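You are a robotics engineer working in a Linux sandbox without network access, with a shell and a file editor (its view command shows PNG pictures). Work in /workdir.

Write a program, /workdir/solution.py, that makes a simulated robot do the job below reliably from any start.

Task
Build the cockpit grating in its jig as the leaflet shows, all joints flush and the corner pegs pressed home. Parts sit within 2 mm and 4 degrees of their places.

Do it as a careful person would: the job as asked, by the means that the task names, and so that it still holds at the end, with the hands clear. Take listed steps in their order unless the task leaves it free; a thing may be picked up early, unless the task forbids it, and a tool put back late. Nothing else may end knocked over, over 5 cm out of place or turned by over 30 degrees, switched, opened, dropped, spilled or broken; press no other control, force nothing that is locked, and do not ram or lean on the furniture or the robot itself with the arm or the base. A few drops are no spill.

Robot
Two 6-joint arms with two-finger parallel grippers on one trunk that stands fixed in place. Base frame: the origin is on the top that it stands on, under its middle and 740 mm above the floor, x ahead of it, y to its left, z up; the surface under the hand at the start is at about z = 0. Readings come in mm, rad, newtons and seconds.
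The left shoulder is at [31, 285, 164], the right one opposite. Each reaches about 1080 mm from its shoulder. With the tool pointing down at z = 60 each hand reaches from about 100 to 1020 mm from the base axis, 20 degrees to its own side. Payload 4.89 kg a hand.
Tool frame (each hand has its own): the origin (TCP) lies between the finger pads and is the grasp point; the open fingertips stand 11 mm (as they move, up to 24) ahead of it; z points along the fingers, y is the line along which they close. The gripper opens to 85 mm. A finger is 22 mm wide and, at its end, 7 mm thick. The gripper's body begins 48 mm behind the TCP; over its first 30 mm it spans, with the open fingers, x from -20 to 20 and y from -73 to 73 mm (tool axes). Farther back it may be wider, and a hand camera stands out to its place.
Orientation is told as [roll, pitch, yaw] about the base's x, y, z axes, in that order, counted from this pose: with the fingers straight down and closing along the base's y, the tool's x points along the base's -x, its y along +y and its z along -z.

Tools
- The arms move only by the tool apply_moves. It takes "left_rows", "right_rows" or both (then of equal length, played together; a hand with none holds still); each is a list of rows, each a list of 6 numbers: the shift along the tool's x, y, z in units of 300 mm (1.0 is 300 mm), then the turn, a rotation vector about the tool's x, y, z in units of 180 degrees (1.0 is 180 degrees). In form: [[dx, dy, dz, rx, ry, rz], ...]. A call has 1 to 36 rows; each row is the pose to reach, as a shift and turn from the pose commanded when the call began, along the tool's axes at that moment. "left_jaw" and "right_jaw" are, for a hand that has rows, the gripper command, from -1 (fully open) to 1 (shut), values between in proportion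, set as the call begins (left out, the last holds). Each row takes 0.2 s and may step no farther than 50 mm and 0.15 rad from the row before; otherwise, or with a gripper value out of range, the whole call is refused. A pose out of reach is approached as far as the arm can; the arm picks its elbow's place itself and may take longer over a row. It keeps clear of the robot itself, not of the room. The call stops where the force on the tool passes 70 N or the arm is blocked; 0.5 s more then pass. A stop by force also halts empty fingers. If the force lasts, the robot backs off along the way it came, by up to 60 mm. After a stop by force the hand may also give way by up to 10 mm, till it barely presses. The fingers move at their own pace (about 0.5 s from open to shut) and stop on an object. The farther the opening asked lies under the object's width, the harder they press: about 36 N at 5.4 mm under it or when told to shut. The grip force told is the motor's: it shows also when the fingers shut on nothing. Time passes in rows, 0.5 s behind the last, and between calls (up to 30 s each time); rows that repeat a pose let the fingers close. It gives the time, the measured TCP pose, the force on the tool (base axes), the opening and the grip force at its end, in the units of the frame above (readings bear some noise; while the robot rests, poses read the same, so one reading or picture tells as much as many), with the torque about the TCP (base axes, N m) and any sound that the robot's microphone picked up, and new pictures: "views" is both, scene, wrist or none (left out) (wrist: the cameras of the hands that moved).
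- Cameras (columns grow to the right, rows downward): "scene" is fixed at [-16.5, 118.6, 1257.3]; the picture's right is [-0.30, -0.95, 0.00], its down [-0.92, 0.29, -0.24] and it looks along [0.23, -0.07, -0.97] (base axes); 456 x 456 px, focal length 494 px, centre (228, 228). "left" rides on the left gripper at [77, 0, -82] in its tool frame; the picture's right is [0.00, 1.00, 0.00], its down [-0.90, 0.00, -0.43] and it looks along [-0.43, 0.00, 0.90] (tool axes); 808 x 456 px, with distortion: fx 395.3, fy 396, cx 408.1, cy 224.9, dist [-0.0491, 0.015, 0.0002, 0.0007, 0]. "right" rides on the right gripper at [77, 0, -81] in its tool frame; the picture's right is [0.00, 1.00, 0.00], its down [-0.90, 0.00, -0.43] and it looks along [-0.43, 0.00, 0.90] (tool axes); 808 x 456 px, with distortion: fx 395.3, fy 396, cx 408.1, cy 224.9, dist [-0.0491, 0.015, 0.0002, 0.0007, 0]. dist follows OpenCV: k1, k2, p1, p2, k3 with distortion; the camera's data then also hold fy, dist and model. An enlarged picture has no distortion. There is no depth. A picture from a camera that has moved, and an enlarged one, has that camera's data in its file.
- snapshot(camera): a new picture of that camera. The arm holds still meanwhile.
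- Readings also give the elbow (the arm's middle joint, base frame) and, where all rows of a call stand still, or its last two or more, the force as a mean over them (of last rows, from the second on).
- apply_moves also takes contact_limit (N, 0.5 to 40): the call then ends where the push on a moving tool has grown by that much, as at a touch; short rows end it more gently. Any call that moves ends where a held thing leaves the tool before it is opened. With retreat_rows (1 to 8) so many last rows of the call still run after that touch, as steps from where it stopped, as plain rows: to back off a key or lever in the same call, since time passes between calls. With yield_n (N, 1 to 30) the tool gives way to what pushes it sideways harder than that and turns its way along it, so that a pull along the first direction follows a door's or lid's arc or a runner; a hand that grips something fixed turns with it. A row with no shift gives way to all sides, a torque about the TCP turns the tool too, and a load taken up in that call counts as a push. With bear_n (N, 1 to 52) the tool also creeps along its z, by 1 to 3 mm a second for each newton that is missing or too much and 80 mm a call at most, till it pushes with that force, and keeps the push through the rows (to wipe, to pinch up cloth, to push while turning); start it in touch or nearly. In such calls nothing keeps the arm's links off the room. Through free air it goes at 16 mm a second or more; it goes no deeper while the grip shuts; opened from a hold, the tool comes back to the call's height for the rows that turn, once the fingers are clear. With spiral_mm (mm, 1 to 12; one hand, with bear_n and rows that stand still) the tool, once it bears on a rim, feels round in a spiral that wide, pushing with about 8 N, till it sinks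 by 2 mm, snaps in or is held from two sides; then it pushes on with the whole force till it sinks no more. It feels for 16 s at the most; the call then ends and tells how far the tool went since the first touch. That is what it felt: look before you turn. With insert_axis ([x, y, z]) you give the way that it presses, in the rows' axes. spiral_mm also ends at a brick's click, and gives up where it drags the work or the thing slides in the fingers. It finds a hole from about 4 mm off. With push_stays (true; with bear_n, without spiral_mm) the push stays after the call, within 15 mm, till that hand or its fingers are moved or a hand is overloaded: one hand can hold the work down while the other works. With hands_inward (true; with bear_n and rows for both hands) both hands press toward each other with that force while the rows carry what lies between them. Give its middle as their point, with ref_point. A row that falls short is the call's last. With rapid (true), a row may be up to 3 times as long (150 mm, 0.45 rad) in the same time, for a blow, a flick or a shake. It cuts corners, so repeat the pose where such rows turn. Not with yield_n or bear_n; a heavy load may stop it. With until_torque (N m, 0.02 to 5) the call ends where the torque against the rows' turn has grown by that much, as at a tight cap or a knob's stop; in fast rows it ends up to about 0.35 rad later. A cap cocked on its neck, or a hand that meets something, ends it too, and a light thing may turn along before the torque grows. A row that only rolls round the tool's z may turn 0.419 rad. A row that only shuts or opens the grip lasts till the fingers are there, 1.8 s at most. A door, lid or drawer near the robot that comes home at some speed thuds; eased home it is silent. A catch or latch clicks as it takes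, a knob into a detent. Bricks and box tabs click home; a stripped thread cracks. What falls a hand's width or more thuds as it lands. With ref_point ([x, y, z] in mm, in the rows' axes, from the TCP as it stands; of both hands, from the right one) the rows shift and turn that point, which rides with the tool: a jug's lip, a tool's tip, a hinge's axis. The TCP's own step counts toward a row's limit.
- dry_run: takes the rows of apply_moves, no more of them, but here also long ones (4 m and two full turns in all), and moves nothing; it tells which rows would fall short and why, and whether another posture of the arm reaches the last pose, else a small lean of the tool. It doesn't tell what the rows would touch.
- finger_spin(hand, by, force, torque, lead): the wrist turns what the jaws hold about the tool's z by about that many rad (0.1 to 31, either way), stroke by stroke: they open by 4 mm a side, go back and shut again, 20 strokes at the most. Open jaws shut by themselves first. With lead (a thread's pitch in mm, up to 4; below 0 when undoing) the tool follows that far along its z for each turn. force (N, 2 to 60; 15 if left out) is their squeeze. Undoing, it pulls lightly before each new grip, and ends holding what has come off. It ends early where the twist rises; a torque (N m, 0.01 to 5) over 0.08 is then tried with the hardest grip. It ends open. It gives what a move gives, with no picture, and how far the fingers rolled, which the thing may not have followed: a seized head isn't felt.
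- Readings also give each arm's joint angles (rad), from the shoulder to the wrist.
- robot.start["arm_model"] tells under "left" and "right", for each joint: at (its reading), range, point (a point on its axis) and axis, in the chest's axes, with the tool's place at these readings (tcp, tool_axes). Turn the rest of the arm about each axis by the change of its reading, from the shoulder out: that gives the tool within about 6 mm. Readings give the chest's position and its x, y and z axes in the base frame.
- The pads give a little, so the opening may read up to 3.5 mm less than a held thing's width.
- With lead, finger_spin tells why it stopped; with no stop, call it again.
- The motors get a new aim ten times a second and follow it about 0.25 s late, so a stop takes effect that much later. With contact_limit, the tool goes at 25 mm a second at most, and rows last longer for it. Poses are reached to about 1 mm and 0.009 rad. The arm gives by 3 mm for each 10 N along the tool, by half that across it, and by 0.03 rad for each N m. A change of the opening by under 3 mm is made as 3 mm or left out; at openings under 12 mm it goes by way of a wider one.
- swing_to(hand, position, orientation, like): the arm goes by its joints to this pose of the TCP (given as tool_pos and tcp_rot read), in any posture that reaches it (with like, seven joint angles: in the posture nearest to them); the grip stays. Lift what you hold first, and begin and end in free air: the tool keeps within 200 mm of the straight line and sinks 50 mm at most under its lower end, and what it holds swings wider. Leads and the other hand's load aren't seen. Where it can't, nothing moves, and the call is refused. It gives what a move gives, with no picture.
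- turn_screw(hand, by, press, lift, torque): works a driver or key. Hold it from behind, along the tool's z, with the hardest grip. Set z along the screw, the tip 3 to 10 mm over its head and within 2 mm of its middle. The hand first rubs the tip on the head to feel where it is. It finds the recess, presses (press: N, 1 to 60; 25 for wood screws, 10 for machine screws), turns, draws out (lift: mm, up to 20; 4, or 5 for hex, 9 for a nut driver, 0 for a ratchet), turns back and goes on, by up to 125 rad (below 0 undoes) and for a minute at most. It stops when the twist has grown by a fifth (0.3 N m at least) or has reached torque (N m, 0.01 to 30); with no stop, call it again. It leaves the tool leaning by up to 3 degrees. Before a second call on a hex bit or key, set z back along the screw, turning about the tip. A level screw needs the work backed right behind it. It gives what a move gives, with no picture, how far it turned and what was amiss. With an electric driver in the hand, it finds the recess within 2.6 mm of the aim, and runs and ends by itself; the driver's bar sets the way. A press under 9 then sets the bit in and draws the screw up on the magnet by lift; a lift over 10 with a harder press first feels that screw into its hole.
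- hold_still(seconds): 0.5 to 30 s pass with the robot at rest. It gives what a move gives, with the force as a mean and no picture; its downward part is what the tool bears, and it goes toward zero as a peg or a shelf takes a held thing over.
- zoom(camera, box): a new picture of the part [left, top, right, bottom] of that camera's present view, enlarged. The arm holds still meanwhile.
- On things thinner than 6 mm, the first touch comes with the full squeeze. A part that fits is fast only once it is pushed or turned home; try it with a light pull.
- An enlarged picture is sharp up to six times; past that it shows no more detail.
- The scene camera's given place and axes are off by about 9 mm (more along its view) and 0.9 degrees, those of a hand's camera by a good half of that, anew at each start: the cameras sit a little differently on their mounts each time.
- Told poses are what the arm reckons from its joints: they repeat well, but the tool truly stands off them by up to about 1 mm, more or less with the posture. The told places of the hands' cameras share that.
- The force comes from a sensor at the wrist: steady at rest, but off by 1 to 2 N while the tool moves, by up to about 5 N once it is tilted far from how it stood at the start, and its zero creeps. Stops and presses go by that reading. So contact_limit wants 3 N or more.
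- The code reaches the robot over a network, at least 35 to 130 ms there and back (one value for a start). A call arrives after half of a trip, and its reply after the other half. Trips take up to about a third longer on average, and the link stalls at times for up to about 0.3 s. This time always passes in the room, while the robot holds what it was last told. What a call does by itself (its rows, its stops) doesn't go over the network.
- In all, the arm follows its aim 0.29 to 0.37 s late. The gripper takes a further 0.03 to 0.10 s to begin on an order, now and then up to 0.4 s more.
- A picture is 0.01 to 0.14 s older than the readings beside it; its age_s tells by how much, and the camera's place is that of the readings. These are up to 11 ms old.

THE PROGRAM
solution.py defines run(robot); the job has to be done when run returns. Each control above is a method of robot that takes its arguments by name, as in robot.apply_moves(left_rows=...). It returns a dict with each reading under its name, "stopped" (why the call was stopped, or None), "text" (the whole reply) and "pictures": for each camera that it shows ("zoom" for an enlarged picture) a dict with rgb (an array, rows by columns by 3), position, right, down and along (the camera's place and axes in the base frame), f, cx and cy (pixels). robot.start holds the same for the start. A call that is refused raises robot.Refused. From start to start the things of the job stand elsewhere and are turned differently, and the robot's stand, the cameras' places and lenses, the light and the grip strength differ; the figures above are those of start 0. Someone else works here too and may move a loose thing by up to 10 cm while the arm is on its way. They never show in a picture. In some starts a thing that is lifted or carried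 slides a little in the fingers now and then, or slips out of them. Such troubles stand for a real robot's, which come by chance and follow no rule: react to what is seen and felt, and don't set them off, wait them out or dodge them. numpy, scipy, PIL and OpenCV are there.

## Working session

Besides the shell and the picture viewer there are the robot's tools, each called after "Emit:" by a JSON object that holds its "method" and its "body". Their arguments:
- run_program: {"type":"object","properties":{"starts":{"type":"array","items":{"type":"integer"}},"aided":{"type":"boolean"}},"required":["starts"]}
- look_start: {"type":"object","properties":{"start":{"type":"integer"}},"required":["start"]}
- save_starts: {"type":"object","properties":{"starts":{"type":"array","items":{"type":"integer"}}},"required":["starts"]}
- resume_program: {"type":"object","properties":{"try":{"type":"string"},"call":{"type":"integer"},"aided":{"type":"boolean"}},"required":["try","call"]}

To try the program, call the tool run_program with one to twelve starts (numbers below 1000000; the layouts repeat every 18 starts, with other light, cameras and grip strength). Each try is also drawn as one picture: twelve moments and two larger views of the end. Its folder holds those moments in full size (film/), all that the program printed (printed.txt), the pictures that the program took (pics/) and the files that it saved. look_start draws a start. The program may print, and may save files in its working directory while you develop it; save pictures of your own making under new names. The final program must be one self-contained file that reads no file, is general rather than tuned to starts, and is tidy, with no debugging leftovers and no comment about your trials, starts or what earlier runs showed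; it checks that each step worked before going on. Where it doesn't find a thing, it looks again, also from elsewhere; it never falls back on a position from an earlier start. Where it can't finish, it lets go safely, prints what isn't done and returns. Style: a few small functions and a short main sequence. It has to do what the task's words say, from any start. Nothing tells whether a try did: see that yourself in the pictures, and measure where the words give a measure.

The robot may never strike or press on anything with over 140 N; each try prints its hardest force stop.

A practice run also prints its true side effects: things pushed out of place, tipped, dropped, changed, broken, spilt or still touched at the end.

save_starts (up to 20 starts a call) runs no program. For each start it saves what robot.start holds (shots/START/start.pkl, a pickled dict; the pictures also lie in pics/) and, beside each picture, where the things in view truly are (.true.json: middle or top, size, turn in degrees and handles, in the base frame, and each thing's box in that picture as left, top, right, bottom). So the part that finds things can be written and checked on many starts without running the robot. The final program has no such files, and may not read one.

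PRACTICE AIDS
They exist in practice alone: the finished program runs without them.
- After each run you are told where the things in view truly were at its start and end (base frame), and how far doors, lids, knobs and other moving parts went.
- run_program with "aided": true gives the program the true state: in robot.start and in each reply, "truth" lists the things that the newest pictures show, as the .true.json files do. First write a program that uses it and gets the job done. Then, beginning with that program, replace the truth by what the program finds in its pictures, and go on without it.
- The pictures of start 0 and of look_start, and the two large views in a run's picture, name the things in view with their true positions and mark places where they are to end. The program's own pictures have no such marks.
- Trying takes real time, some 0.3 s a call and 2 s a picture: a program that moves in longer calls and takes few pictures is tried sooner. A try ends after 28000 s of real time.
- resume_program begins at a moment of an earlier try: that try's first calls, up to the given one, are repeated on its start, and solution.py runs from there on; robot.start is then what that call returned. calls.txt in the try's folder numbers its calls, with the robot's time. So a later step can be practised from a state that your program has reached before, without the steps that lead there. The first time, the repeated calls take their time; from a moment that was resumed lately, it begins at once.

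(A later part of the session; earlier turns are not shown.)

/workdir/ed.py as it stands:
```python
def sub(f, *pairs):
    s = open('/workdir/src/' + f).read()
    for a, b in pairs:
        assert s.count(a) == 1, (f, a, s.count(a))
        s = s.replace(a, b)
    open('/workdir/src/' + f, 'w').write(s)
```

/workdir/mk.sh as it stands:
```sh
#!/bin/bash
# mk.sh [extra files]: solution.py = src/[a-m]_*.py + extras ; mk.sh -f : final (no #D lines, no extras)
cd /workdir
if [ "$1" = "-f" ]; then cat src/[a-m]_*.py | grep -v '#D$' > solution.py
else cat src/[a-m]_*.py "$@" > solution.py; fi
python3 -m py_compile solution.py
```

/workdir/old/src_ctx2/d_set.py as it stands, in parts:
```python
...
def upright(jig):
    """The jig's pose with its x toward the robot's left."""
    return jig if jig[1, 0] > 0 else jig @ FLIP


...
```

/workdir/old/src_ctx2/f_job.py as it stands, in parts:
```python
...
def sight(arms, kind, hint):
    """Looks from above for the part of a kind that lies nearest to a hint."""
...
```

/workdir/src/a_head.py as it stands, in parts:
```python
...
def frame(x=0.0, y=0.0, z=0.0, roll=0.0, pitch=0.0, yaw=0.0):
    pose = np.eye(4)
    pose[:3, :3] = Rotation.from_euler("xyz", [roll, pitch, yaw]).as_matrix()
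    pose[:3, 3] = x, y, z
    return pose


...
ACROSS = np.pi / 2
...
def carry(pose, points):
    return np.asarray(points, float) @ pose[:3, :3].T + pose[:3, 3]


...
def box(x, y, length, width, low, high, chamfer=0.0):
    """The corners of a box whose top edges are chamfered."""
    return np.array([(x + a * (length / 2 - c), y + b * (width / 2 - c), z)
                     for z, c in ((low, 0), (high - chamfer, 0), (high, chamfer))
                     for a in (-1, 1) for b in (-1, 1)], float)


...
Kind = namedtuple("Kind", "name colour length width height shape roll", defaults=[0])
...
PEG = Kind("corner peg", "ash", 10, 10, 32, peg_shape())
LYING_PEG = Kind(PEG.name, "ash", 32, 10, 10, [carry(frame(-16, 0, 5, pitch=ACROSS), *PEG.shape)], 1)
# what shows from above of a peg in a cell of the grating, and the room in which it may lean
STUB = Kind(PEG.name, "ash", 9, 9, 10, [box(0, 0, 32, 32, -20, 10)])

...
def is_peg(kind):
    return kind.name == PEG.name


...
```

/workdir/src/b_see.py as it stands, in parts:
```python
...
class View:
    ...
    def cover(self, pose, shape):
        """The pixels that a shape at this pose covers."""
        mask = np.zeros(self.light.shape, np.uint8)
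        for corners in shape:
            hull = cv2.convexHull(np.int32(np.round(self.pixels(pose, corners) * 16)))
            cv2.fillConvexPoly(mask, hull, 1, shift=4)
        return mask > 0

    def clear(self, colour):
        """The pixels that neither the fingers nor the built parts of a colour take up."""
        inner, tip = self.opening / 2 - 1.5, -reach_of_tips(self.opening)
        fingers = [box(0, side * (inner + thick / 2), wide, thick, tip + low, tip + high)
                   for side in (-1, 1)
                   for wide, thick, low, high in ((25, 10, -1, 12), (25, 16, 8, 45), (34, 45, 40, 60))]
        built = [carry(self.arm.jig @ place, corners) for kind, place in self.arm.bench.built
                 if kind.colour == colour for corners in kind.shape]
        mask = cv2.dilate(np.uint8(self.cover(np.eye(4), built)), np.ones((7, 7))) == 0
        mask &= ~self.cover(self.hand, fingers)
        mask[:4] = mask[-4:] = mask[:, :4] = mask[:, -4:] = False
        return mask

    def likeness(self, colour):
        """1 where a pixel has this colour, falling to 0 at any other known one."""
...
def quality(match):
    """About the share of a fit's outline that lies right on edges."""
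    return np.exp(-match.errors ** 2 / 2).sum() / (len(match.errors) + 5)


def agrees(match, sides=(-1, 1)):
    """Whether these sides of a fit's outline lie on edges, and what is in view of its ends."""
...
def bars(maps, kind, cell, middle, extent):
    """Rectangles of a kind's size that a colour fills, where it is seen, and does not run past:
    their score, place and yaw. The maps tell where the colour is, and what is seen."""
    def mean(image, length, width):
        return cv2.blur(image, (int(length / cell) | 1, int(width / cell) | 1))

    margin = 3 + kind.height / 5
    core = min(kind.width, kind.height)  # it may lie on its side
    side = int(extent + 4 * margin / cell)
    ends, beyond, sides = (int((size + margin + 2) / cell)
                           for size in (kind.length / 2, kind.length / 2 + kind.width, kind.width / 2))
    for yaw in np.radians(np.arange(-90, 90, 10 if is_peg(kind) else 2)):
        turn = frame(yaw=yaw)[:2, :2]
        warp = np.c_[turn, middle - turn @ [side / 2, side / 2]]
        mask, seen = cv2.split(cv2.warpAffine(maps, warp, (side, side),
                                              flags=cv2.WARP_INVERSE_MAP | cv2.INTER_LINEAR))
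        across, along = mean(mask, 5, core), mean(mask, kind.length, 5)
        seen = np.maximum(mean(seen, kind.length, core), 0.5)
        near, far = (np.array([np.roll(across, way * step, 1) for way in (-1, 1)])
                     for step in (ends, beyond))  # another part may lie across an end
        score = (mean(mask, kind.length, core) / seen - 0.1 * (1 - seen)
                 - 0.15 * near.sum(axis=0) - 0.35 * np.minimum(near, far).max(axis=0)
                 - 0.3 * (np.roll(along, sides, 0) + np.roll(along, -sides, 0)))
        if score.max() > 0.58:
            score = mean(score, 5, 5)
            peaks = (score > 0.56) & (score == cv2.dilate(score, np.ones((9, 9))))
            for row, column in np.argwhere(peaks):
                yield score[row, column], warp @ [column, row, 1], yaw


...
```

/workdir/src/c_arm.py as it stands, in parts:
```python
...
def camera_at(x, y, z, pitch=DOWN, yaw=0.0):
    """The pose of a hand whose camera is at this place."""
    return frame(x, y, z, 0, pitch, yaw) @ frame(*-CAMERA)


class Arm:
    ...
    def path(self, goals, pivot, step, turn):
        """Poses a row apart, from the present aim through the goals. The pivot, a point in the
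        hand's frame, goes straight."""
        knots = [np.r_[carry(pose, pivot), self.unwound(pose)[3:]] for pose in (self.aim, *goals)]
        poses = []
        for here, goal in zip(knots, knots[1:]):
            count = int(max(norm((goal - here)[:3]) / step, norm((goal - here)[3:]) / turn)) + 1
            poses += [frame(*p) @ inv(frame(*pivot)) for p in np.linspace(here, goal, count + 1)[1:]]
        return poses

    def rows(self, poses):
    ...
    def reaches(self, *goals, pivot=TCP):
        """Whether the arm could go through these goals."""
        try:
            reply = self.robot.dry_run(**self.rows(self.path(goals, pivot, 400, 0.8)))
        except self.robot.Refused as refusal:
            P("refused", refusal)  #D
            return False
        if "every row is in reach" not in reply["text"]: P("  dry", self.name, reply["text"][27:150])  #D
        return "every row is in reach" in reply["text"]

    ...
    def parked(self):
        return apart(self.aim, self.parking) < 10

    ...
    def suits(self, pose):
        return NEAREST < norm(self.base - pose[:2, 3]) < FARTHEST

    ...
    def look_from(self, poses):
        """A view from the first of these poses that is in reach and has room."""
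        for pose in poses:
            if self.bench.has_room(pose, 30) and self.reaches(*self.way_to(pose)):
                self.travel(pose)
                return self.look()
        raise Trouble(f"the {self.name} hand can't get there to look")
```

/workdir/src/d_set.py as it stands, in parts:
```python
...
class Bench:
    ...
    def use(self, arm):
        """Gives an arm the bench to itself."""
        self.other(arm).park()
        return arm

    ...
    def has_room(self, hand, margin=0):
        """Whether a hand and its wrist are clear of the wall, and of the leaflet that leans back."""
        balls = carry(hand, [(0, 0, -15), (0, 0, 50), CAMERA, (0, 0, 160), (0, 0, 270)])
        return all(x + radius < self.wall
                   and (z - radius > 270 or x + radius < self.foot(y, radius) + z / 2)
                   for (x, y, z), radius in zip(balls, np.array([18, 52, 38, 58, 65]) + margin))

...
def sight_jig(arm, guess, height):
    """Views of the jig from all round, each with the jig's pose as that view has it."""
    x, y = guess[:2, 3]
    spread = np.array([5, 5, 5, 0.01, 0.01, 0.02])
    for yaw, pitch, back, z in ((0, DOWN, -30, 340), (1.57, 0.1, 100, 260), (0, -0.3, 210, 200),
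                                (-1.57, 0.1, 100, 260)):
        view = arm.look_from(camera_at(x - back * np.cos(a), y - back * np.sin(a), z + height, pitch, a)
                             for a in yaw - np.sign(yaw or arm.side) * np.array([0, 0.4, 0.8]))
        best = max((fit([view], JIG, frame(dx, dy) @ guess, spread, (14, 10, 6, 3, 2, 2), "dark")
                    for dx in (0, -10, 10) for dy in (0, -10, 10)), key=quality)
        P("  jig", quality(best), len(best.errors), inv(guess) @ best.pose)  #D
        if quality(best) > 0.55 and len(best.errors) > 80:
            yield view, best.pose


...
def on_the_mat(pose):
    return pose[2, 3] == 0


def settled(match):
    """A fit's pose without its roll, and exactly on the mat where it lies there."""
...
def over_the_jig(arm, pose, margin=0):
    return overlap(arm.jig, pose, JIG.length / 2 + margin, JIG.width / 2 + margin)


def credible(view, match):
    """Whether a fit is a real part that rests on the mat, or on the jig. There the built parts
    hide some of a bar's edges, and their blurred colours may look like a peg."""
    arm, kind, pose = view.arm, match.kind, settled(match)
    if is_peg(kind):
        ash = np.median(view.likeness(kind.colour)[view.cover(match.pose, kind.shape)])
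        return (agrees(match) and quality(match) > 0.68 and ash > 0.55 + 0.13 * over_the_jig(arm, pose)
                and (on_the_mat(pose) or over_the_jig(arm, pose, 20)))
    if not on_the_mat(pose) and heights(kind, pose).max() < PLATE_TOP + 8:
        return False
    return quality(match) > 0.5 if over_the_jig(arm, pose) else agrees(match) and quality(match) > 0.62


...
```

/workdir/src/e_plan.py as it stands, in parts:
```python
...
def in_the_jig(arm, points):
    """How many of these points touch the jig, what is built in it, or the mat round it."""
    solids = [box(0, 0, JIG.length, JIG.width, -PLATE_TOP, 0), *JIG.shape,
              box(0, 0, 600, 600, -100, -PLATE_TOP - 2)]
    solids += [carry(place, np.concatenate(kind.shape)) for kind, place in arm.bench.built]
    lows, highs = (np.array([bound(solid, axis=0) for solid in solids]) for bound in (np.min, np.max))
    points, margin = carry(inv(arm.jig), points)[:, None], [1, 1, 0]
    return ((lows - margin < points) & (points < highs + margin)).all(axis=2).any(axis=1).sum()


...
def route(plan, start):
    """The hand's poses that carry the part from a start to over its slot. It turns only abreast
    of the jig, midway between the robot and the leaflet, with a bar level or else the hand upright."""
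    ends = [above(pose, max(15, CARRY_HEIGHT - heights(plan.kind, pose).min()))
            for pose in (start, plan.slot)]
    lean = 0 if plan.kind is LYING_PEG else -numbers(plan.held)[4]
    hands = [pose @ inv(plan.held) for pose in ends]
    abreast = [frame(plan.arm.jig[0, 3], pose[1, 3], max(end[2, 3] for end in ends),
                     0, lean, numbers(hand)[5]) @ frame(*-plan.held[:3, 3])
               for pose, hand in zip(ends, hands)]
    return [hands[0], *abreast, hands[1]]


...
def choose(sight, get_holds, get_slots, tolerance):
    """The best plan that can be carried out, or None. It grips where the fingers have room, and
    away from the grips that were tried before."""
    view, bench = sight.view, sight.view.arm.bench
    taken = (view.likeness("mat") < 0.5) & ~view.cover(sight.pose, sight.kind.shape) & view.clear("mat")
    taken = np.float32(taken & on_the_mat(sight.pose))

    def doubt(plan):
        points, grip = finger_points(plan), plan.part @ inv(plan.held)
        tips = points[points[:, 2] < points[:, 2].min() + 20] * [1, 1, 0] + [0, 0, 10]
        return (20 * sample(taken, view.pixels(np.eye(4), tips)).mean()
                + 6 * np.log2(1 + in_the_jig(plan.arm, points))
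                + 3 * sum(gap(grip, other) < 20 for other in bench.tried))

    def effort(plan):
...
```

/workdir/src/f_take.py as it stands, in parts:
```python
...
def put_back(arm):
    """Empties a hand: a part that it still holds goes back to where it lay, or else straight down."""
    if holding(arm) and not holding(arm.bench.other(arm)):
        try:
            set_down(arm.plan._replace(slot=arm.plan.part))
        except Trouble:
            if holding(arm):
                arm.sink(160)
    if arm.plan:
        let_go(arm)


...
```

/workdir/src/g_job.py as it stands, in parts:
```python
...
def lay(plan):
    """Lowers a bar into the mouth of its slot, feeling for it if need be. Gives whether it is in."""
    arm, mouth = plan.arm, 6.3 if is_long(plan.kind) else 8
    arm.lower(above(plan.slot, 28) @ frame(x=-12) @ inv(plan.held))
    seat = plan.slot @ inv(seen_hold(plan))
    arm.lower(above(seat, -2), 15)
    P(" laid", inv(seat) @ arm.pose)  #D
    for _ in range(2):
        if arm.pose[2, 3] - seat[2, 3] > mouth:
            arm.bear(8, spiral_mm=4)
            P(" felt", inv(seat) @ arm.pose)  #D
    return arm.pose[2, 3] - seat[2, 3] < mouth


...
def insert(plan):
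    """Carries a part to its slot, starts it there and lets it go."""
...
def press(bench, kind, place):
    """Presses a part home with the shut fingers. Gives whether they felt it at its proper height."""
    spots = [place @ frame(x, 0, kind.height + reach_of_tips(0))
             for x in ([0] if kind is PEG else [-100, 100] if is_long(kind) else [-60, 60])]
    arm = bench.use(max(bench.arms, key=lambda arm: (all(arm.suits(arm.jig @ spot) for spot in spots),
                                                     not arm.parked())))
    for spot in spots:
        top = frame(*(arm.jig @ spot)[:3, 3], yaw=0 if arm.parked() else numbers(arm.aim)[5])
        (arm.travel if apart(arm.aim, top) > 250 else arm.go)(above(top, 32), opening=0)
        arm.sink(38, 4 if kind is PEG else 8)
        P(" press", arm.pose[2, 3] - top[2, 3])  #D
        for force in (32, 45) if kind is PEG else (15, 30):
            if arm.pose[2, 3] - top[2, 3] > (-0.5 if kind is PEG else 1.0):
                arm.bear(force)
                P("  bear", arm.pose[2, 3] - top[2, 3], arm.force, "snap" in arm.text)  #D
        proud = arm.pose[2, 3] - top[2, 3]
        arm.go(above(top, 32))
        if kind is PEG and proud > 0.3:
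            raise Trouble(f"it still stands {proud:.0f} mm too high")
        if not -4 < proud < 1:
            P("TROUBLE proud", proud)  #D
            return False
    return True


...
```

```bash
cd /workdir && cp -r src old/src_ctx8 && cat ed.py && grep -n '#D$' src/*.py | cut -c1-170 && tail -n 3 src/a_head.py && head -n 3 src/b_see.py
```

```text
def sub(f, *pairs):
    s = open('/workdir/src/' + f).read()
    for a, b in pairs:
        assert s.count(a) == 1, (f, a, s.count(a))
        s = s.replace(a, b)
    open('/workdir/src/' + f, 'w').write(s)
src/c_arm.py:32:        self.text = ''  #D
src/c_arm.py:37:        self.force = np.array(reply[self.name + "_contact_force"])  #D
src/c_arm.py:71:            P("refused", refusal)  #D
src/c_arm.py:73:        if "every row is in reach" not in reply["text"]: P("  dry", self.name, reply["text"][27:150])  #D
src/c_arm.py:83:        self.text = reply["text"]  #D
src/c_arm.py:84:        if "leant" in self.text: P("TROUBLE LEANT", self.pose, [l for l in self.text.split("\n") if "leant" in l])  #D
src/c_arm.py:85:        if reply["stopped"] and "limit" not in str(options) and "spiral_mm" not in options: P("TROUBLE STOP", self.pose, list(options), reply["stopped"][:
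src/c_arm.py:86:        elif "stops so far" in self.text and not hasattr(self.bench, "st"): self.bench.st = P("TROUBLE FORCE", self.pose, list(options), reply["stopped"])
src/c_arm.py:104:                if stopped or misses[-1] > 20 or "leant" in self.text: P(" held", self.pose, leg[-1], [l[:150] for l in self.text.split("\n") if not l.st
src/d_set.py:64:            P(" hints", kind.name, *[h[:2, 3].round() for h in self.hints[kind.name]])  #D
src/d_set.py:90:        P("  jig", quality(best), len(best.errors), inv(guess) @ best.pose)  #D
src/d_set.py:107:    P('cal', arm.name, len(sights), result.x[:3].round(1), result.x[6:].round(2), np.abs(result.fun).max().round(2))  #D
src/d_set.py:117:            P(" plate", guess)  #D
src/d_set.py:178:    P(" examine", top.no, best.kind.roll, best.pose, quality(best), agrees(best))  #D
src/d_set.py:196:    P(" nothing at", spot, top.no)  #D
src/d_set.py:220:            P(" stub", views[0].no, len(views), corner @ rectangle(np.argwhere(patch)[:, ::-1])[0], patch.sum(), ash[patch].max())  #D
src/e_plan.py:144:                P(" plan", plan.arm.name, plan.part, numbers(inv(plan.held))[[0, 4, 5]].round(1), "doubt", doubt(plan), "slot", plan.slot @ inv(plan.hel
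src/e_plan.py:157:    P(" spare", sides)  #D
src/f_take.py:16:    P(" grip", arm.opening, arm.force)  #D
src/f_take.py:29:    P(" hover", inv(part) @ match.pose, quality(match), agrees(match), len(LOG) - 1)  #D
src/f_take.py:36:    P(" sunk", inv(plan.held) @ held)  #D
src/f_take.py:67:    P(" inhand", inv(arm.pose @ plan.held) @ match.pose, quality(match), agrees(match), len(match.errors), view.no)  #D
src/f_take.py:127:    P(" meet", giver.pose, taker.pose, taker.force)  #D
src/g_job.py:11:    P(" laid", inv(seat) @ arm.pose)  #D
src/g_job.py:15:            P(" felt", inv(seat) @ arm.pose)  #D
src/g_job.py:25:    P(" above", arm.pose[:3, 3] - seat[:3, 3])  #D
src/g_job.py:28:        P(" stuck", arm.pose[:3, 3] - seat[:3, 3], arm.force)  #D
src/g_job.py:31:            P(" home", arm.pose[:3, 3] - seat[:3, 3], arm.force, "snap" in arm.text)  #D
src/g_job.py:56:        P(" press", arm.pose[2, 3] - top[2, 3])  #D
src/g_job.py:60:                P("  bear", arm.pose[2, 3] - top[2, 3], arm.force, "snap" in arm.text)  #D
src/g_job.py:66:            P("TROUBLE proud", proud)  #D
src/g_job.py:109:            P("TROUBLE", trouble, len(LOG), [a.text[:12] for a in bench.arms])  #D
src/g_job.py:126:    P('backdrop', bench.wall)  #D
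src/g_job.py:134:            P(kind.name, place[:2, 3])  #D
def heights(kind, pose):
    """The heights of all corners of a part."""
    return carry(pose, np.concatenate(kind.shape))[:, 2]

# ---------------------------------------------------------------- seeing
```

```bash
cd /workdir && cp solution.py tmp/before_tidy.py && python3 - <<'EOF'
from ed import sub
sub('a_head.py',
 ('''LYING_PEG = Kind(PEG.name, "ash", 32, 10, 10, [carry(frame(-16, 0, 5, pitch=ACROSS), *PEG.shape)], 1)
''','''LYING_PEG = Kind(PEG.name, "ash", 32, 10, 10,
                 [carry(frame(-16, 0, 5, pitch=ACROSS), *PEG.shape)], roll=1)
'''),
 ('''    return carry(pose, np.concatenate(kind.shape))[:, 2]
''','''    return carry(pose, np.concatenate(kind.shape))[:, 2]

'''))
sub('b_see.py',
 ('''        fingers = [box(0, side * (inner + thick / 2), wide, thick, tip + low, tip + high)
                   for side in (-1, 1)
                   for wide, thick, low, high in ((25, 10, -1, 12), (25, 16, 8, 45), (34, 45, 40, 60))]
''','''        links = (25, 10, -1, 12), (25, 16, 8, 45), (34, 45, 40, 60)
        fingers = [box(0, side * (inner + thick / 2), wide, thick, tip + low, tip + high)
                   for side in (-1, 1) for wide, thick, low, high in links]
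'''),
 ('''    ends, beyond, sides = (int((size + margin + 2) / cell)
                           for size in (kind.length / 2, kind.length / 2 + kind.width, kind.width / 2))
''','''    halves = kind.length / 2, kind.length / 2 + kind.width, kind.width / 2
    ends, beyond, sides = (int((half + margin + 2) / cell) for half in halves)
'''))
sub('c_arm.py',
 ('''            poses += [frame(*p) @ inv(frame(*pivot)) for p in np.linspace(here, goal, count + 1)[1:]]
        return poses
''','''            poses += [frame(*knot) for knot in np.linspace(here, goal, count + 1)[1:]]
        return [pose @ inv(frame(*pivot)) for pose in poses]
'''),
 ('''        except self.robot.Refused as refusal:
            P("refused", refusal)  #D
''','''        except self.robot.Refused:
            P("refused dry run")  #D
'''))
sub('d_set.py',
 ('''        """Whether a hand and its wrist are clear of the wall, and of the leaflet that leans back."""
''','''        """Whether a hand and its wrist are clear of the wall and of the leaning leaflet."""
'''),
 ('''        view = arm.look_from(camera_at(x - back * np.cos(a), y - back * np.sin(a), z + height, pitch, a)
                             for a in yaw - np.sign(yaw or arm.side) * np.array([0, 0.4, 0.8]))
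''','''        yaws = yaw - np.sign(yaw or arm.side) * np.array([0, 0.4, 0.8])
        view = arm.look_from(frame(x, y, yaw=yaw) @ camera_at(-back, 0, z + height, pitch)
                             for yaw in yaws)
'''),
 ('''    arm, kind, pose = view.arm, match.kind, settled(match)
    if is_peg(kind):
        ash = np.median(view.likeness(kind.colour)[view.cover(match.pose, kind.shape)])
        return (agrees(match) and quality(match) > 0.68 and ash > 0.55 + 0.13 * over_the_jig(arm, pose)
''','''    arm, kind, pose = view.arm, match.kind, settled(match)
    on_the_jig = over_the_jig(arm, pose)
    if is_peg(kind):
        ash = np.median(view.likeness(kind.colour)[view.cover(match.pose, kind.shape)])
        return (agrees(match) and quality(match) > 0.68 and ash > 0.55 + 0.13 * on_the_jig
'''),
 ('''    return quality(match) > 0.5 if over_the_jig(arm, pose) else agrees(match) and quality(match) > 0.62
''','''    return quality(match) > 0.5 if on_the_jig else agrees(match) and quality(match) > 0.62
'''))
sub('e_plan.py',
 ('''    lows, highs = (np.array([bound(solid, axis=0) for solid in solids]) for bound in (np.min, np.max))
''','''    lows, highs = (np.array([bound(solid, 0) for solid in solids]) for bound in (np.min, np.max))
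'''),
 ('''    """The hand's poses that carry the part from a start to over its slot. It turns only abreast
    of the jig, midway between the robot and the leaflet, with a bar level or else the hand upright."""
''','''    """The hand's poses that carry the part from a start to over its slot. It turns only abreast
    of the jig, midway between the robot and the leaflet. A bar stays level, and for a peg the
    hand stays upright."""
'''),
 ('''    taken = (view.likeness("mat") < 0.5) & ~view.cover(sight.pose, sight.kind.shape) & view.clear("mat")
    taken = np.float32(taken & on_the_mat(sight.pose))
''','''    taken = (view.likeness("mat") < 0.5) & ~view.cover(sight.pose, sight.kind.shape)
    taken = np.float32(taken & view.clear("mat") & on_the_mat(sight.pose))
'''))
sub('f_take.py',
 ('''    """Empties a hand: a part that it still holds goes back to where it lay, or else straight down."""
''','''    """Empties a hand: a part in it goes back to where it lay, or else straight down."""
'''))
sub('g_job.py',
 ('''    """Lowers a bar into the mouth of its slot, feeling for it if need be. Gives whether it is in."""
''','''    """Lowers a bar into its slot's mouth, feeling for it if need be. Gives whether it is in."""
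'''),
 ('''    """Presses a part home with the shut fingers. Gives whether they felt it at its proper height."""
''','''    """Presses a part home with the shut fingers. Gives whether they felt it at its due height."""
'''),
 ('''    arm = bench.use(max(bench.arms, key=lambda arm: (all(arm.suits(arm.jig @ spot) for spot in spots),
                                                     not arm.parked())))
''','''    arm = bench.use(max(bench.arms, key=lambda arm: (
        all(arm.suits(arm.jig @ spot) for spot in spots), not arm.parked())))
'''))
EOF
./mk.sh -f && awk 'length>100{print FILENAME":"FNR": "length": "$0}' solution.py; wc -l solution.py; diff tmp/before_tidy.py solution.py | head -120
python3 - <<'EOF'
import numpy as np, sys
sys.path.insert(0,'/workdir')
import solution as s
x,y,back,z,p=400,-30,100,260,0.1
for a in (0,1.57,-1.17,0.4):
    A=s.camera_at(x-back*np.cos(a),y-back*np.sin(a),z,p,a)
    B=s.frame(x,y,yaw=a)@s.camera_at(-back,0,z,p)
    print(np.abs(A-B).max())
EOF
python3 -m pyflakes solution.py 2>&1 | head
```

```text
1232 solution.py
101c101,102
< LYING_PEG = Kind(PEG.name, "ash", 32, 10, 10, [carry(frame(-16, 0, 5, pitch=ACROSS), *PEG.shape)], 1)
---
> LYING_PEG = Kind(PEG.name, "ash", 32, 10, 10,
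>                  [carry(frame(-16, 0, 5, pitch=ACROSS), *PEG.shape)], roll=1)
153a155
> 
191a194
>         links = (25, 10, -1, 12), (25, 16, 8, 45), (34, 45, 40, 60)
193,194c196
<                    for side in (-1, 1)
<                    for wide, thick, low, high in ((25, 10, -1, 12), (25, 16, 8, 45), (34, 45, 40, 60))]
---
>                    for side in (-1, 1) for wide, thick, low, high in links]
365,366c367,368
<     ends, beyond, sides = (int((size + margin + 2) / cell)
<                            for size in (kind.length / 2, kind.length / 2 + kind.width, kind.width / 2))
---
>     halves = kind.length / 2, kind.length / 2 + kind.width, kind.width / 2
>     ends, beyond, sides = (int((half + margin + 2) / cell) for half in halves)
472,473c474,475
<             poses += [frame(*p) @ inv(frame(*pivot)) for p in np.linspace(here, goal, count + 1)[1:]]
<         return poses
---
>             poses += [frame(*knot) for knot in np.linspace(here, goal, count + 1)[1:]]
>         return [pose @ inv(frame(*pivot)) for pose in poses]
489c491
<         except self.robot.Refused as refusal:
---
>         except self.robot.Refused:
623c625
<         """Whether a hand and its wrist are clear of the wall, and of the leaflet that leans back."""
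---
>         """Whether a hand and its wrist are clear of the wall and of the leaning leaflet."""
670,671c672,674
<         view = arm.look_from(camera_at(x - back * np.cos(a), y - back * np.sin(a), z + height, pitch, a)
<                              for a in yaw - np.sign(yaw or arm.side) * np.array([0, 0.4, 0.8]))
---
>         yaws = yaw - np.sign(yaw or arm.side) * np.array([0, 0.4, 0.8])
>         view = arm.look_from(frame(x, y, yaw=yaw) @ camera_at(-back, 0, z + height, pitch)
>                              for yaw in yaws)
740a744
>     on_the_jig = over_the_jig(arm, pose)
743c747
<         return (agrees(match) and quality(match) > 0.68 and ash > 0.55 + 0.13 * over_the_jig(arm, pose)
---
>         return (agrees(match) and quality(match) > 0.68 and ash > 0.55 + 0.13 * on_the_jig
747c751
<     return quality(match) > 0.5 if over_the_jig(arm, pose) else agrees(match) and quality(match) > 0.62
---
>     return quality(match) > 0.5 if on_the_jig else agrees(match) and quality(match) > 0.62
872c876
<     lows, highs = (np.array([bound(solid, axis=0) for solid in solids]) for bound in (np.min, np.max))
---
>     lows, highs = (np.array([bound(solid, 0) for solid in solids]) for bound in (np.min, np.max))
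896c900,901
<     of the jig, midway between the robot and the leaflet, with a bar level or else the hand upright."""
---
>     of the jig, midway between the robot and the leaflet. A bar stays level, and for a peg the
>     hand stays upright."""
931,932c936,937
<     taken = (view.likeness("mat") < 0.5) & ~view.cover(sight.pose, sight.kind.shape) & view.clear("mat")
<     taken = np.float32(taken & on_the_mat(sight.pose))
---
>     taken = (view.likeness("mat") < 0.5) & ~view.cover(sight.pose, sight.kind.shape)
>     taken = np.float32(taken & view.clear("mat") & on_the_mat(sight.pose))
1049c1054
<     """Empties a hand: a part that it still holds goes back to where it lay, or else straight down."""
---
>     """Empties a hand: a part in it goes back to where it lay, or else straight down."""
1101c1106
<     """Lowers a bar into the mouth of its slot, feeling for it if need be. Gives whether it is in."""
---
>     """Lowers a bar into its slot's mouth, feeling for it if need be. Gives whether it is in."""
1137c1142
<     """Presses a part home with the shut fingers. Gives whether they felt it at its proper height."""
---
>     """Presses a part home with the shut fingers. Gives whether they felt it at its due height."""
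1140,1141c1145,1146
<     arm = bench.use(max(bench.arms, key=lambda arm: (all(arm.suits(arm.jig @ spot) for spot in spots),
<                                                      not arm.parked())))
---
>     arm = bench.use(max(bench.arms, key=lambda arm: (
>         all(arm.suits(arm.jig @ spot) for spot in spots), not arm.parked())))
0.0
2.842170943040401e-14
1.7763568394002505e-14
5.684341886080802e-14
python3.13: No module named pyflakes
```

```bash
cd /workdir && python3 - <<'EOF'
from ed import sub
sub('d_set.py',
 ('''        yaws = yaw - np.sign(yaw or arm.side) * np.array([0, 0.4, 0.8])
        view = arm.look_from(frame(x, y, yaw=yaw) @ camera_at(-back, 0, z + height, pitch)
                             for yaw in yaws)
''','''        turns = yaw - np.sign(yaw or arm.side) * np.array([0, 0.4, 0.8])
        view = arm.look_from(frame(x, y, yaw=turn) @ camera_at(-back, 0, z + height, pitch)
                             for turn in turns)
'''))
EOF
./mk.sh -f && md5sum solution.py && cp solution.py old/final_a.py
```

```text
03bb526e894c23348e48e0e94548099b  solution.py
```

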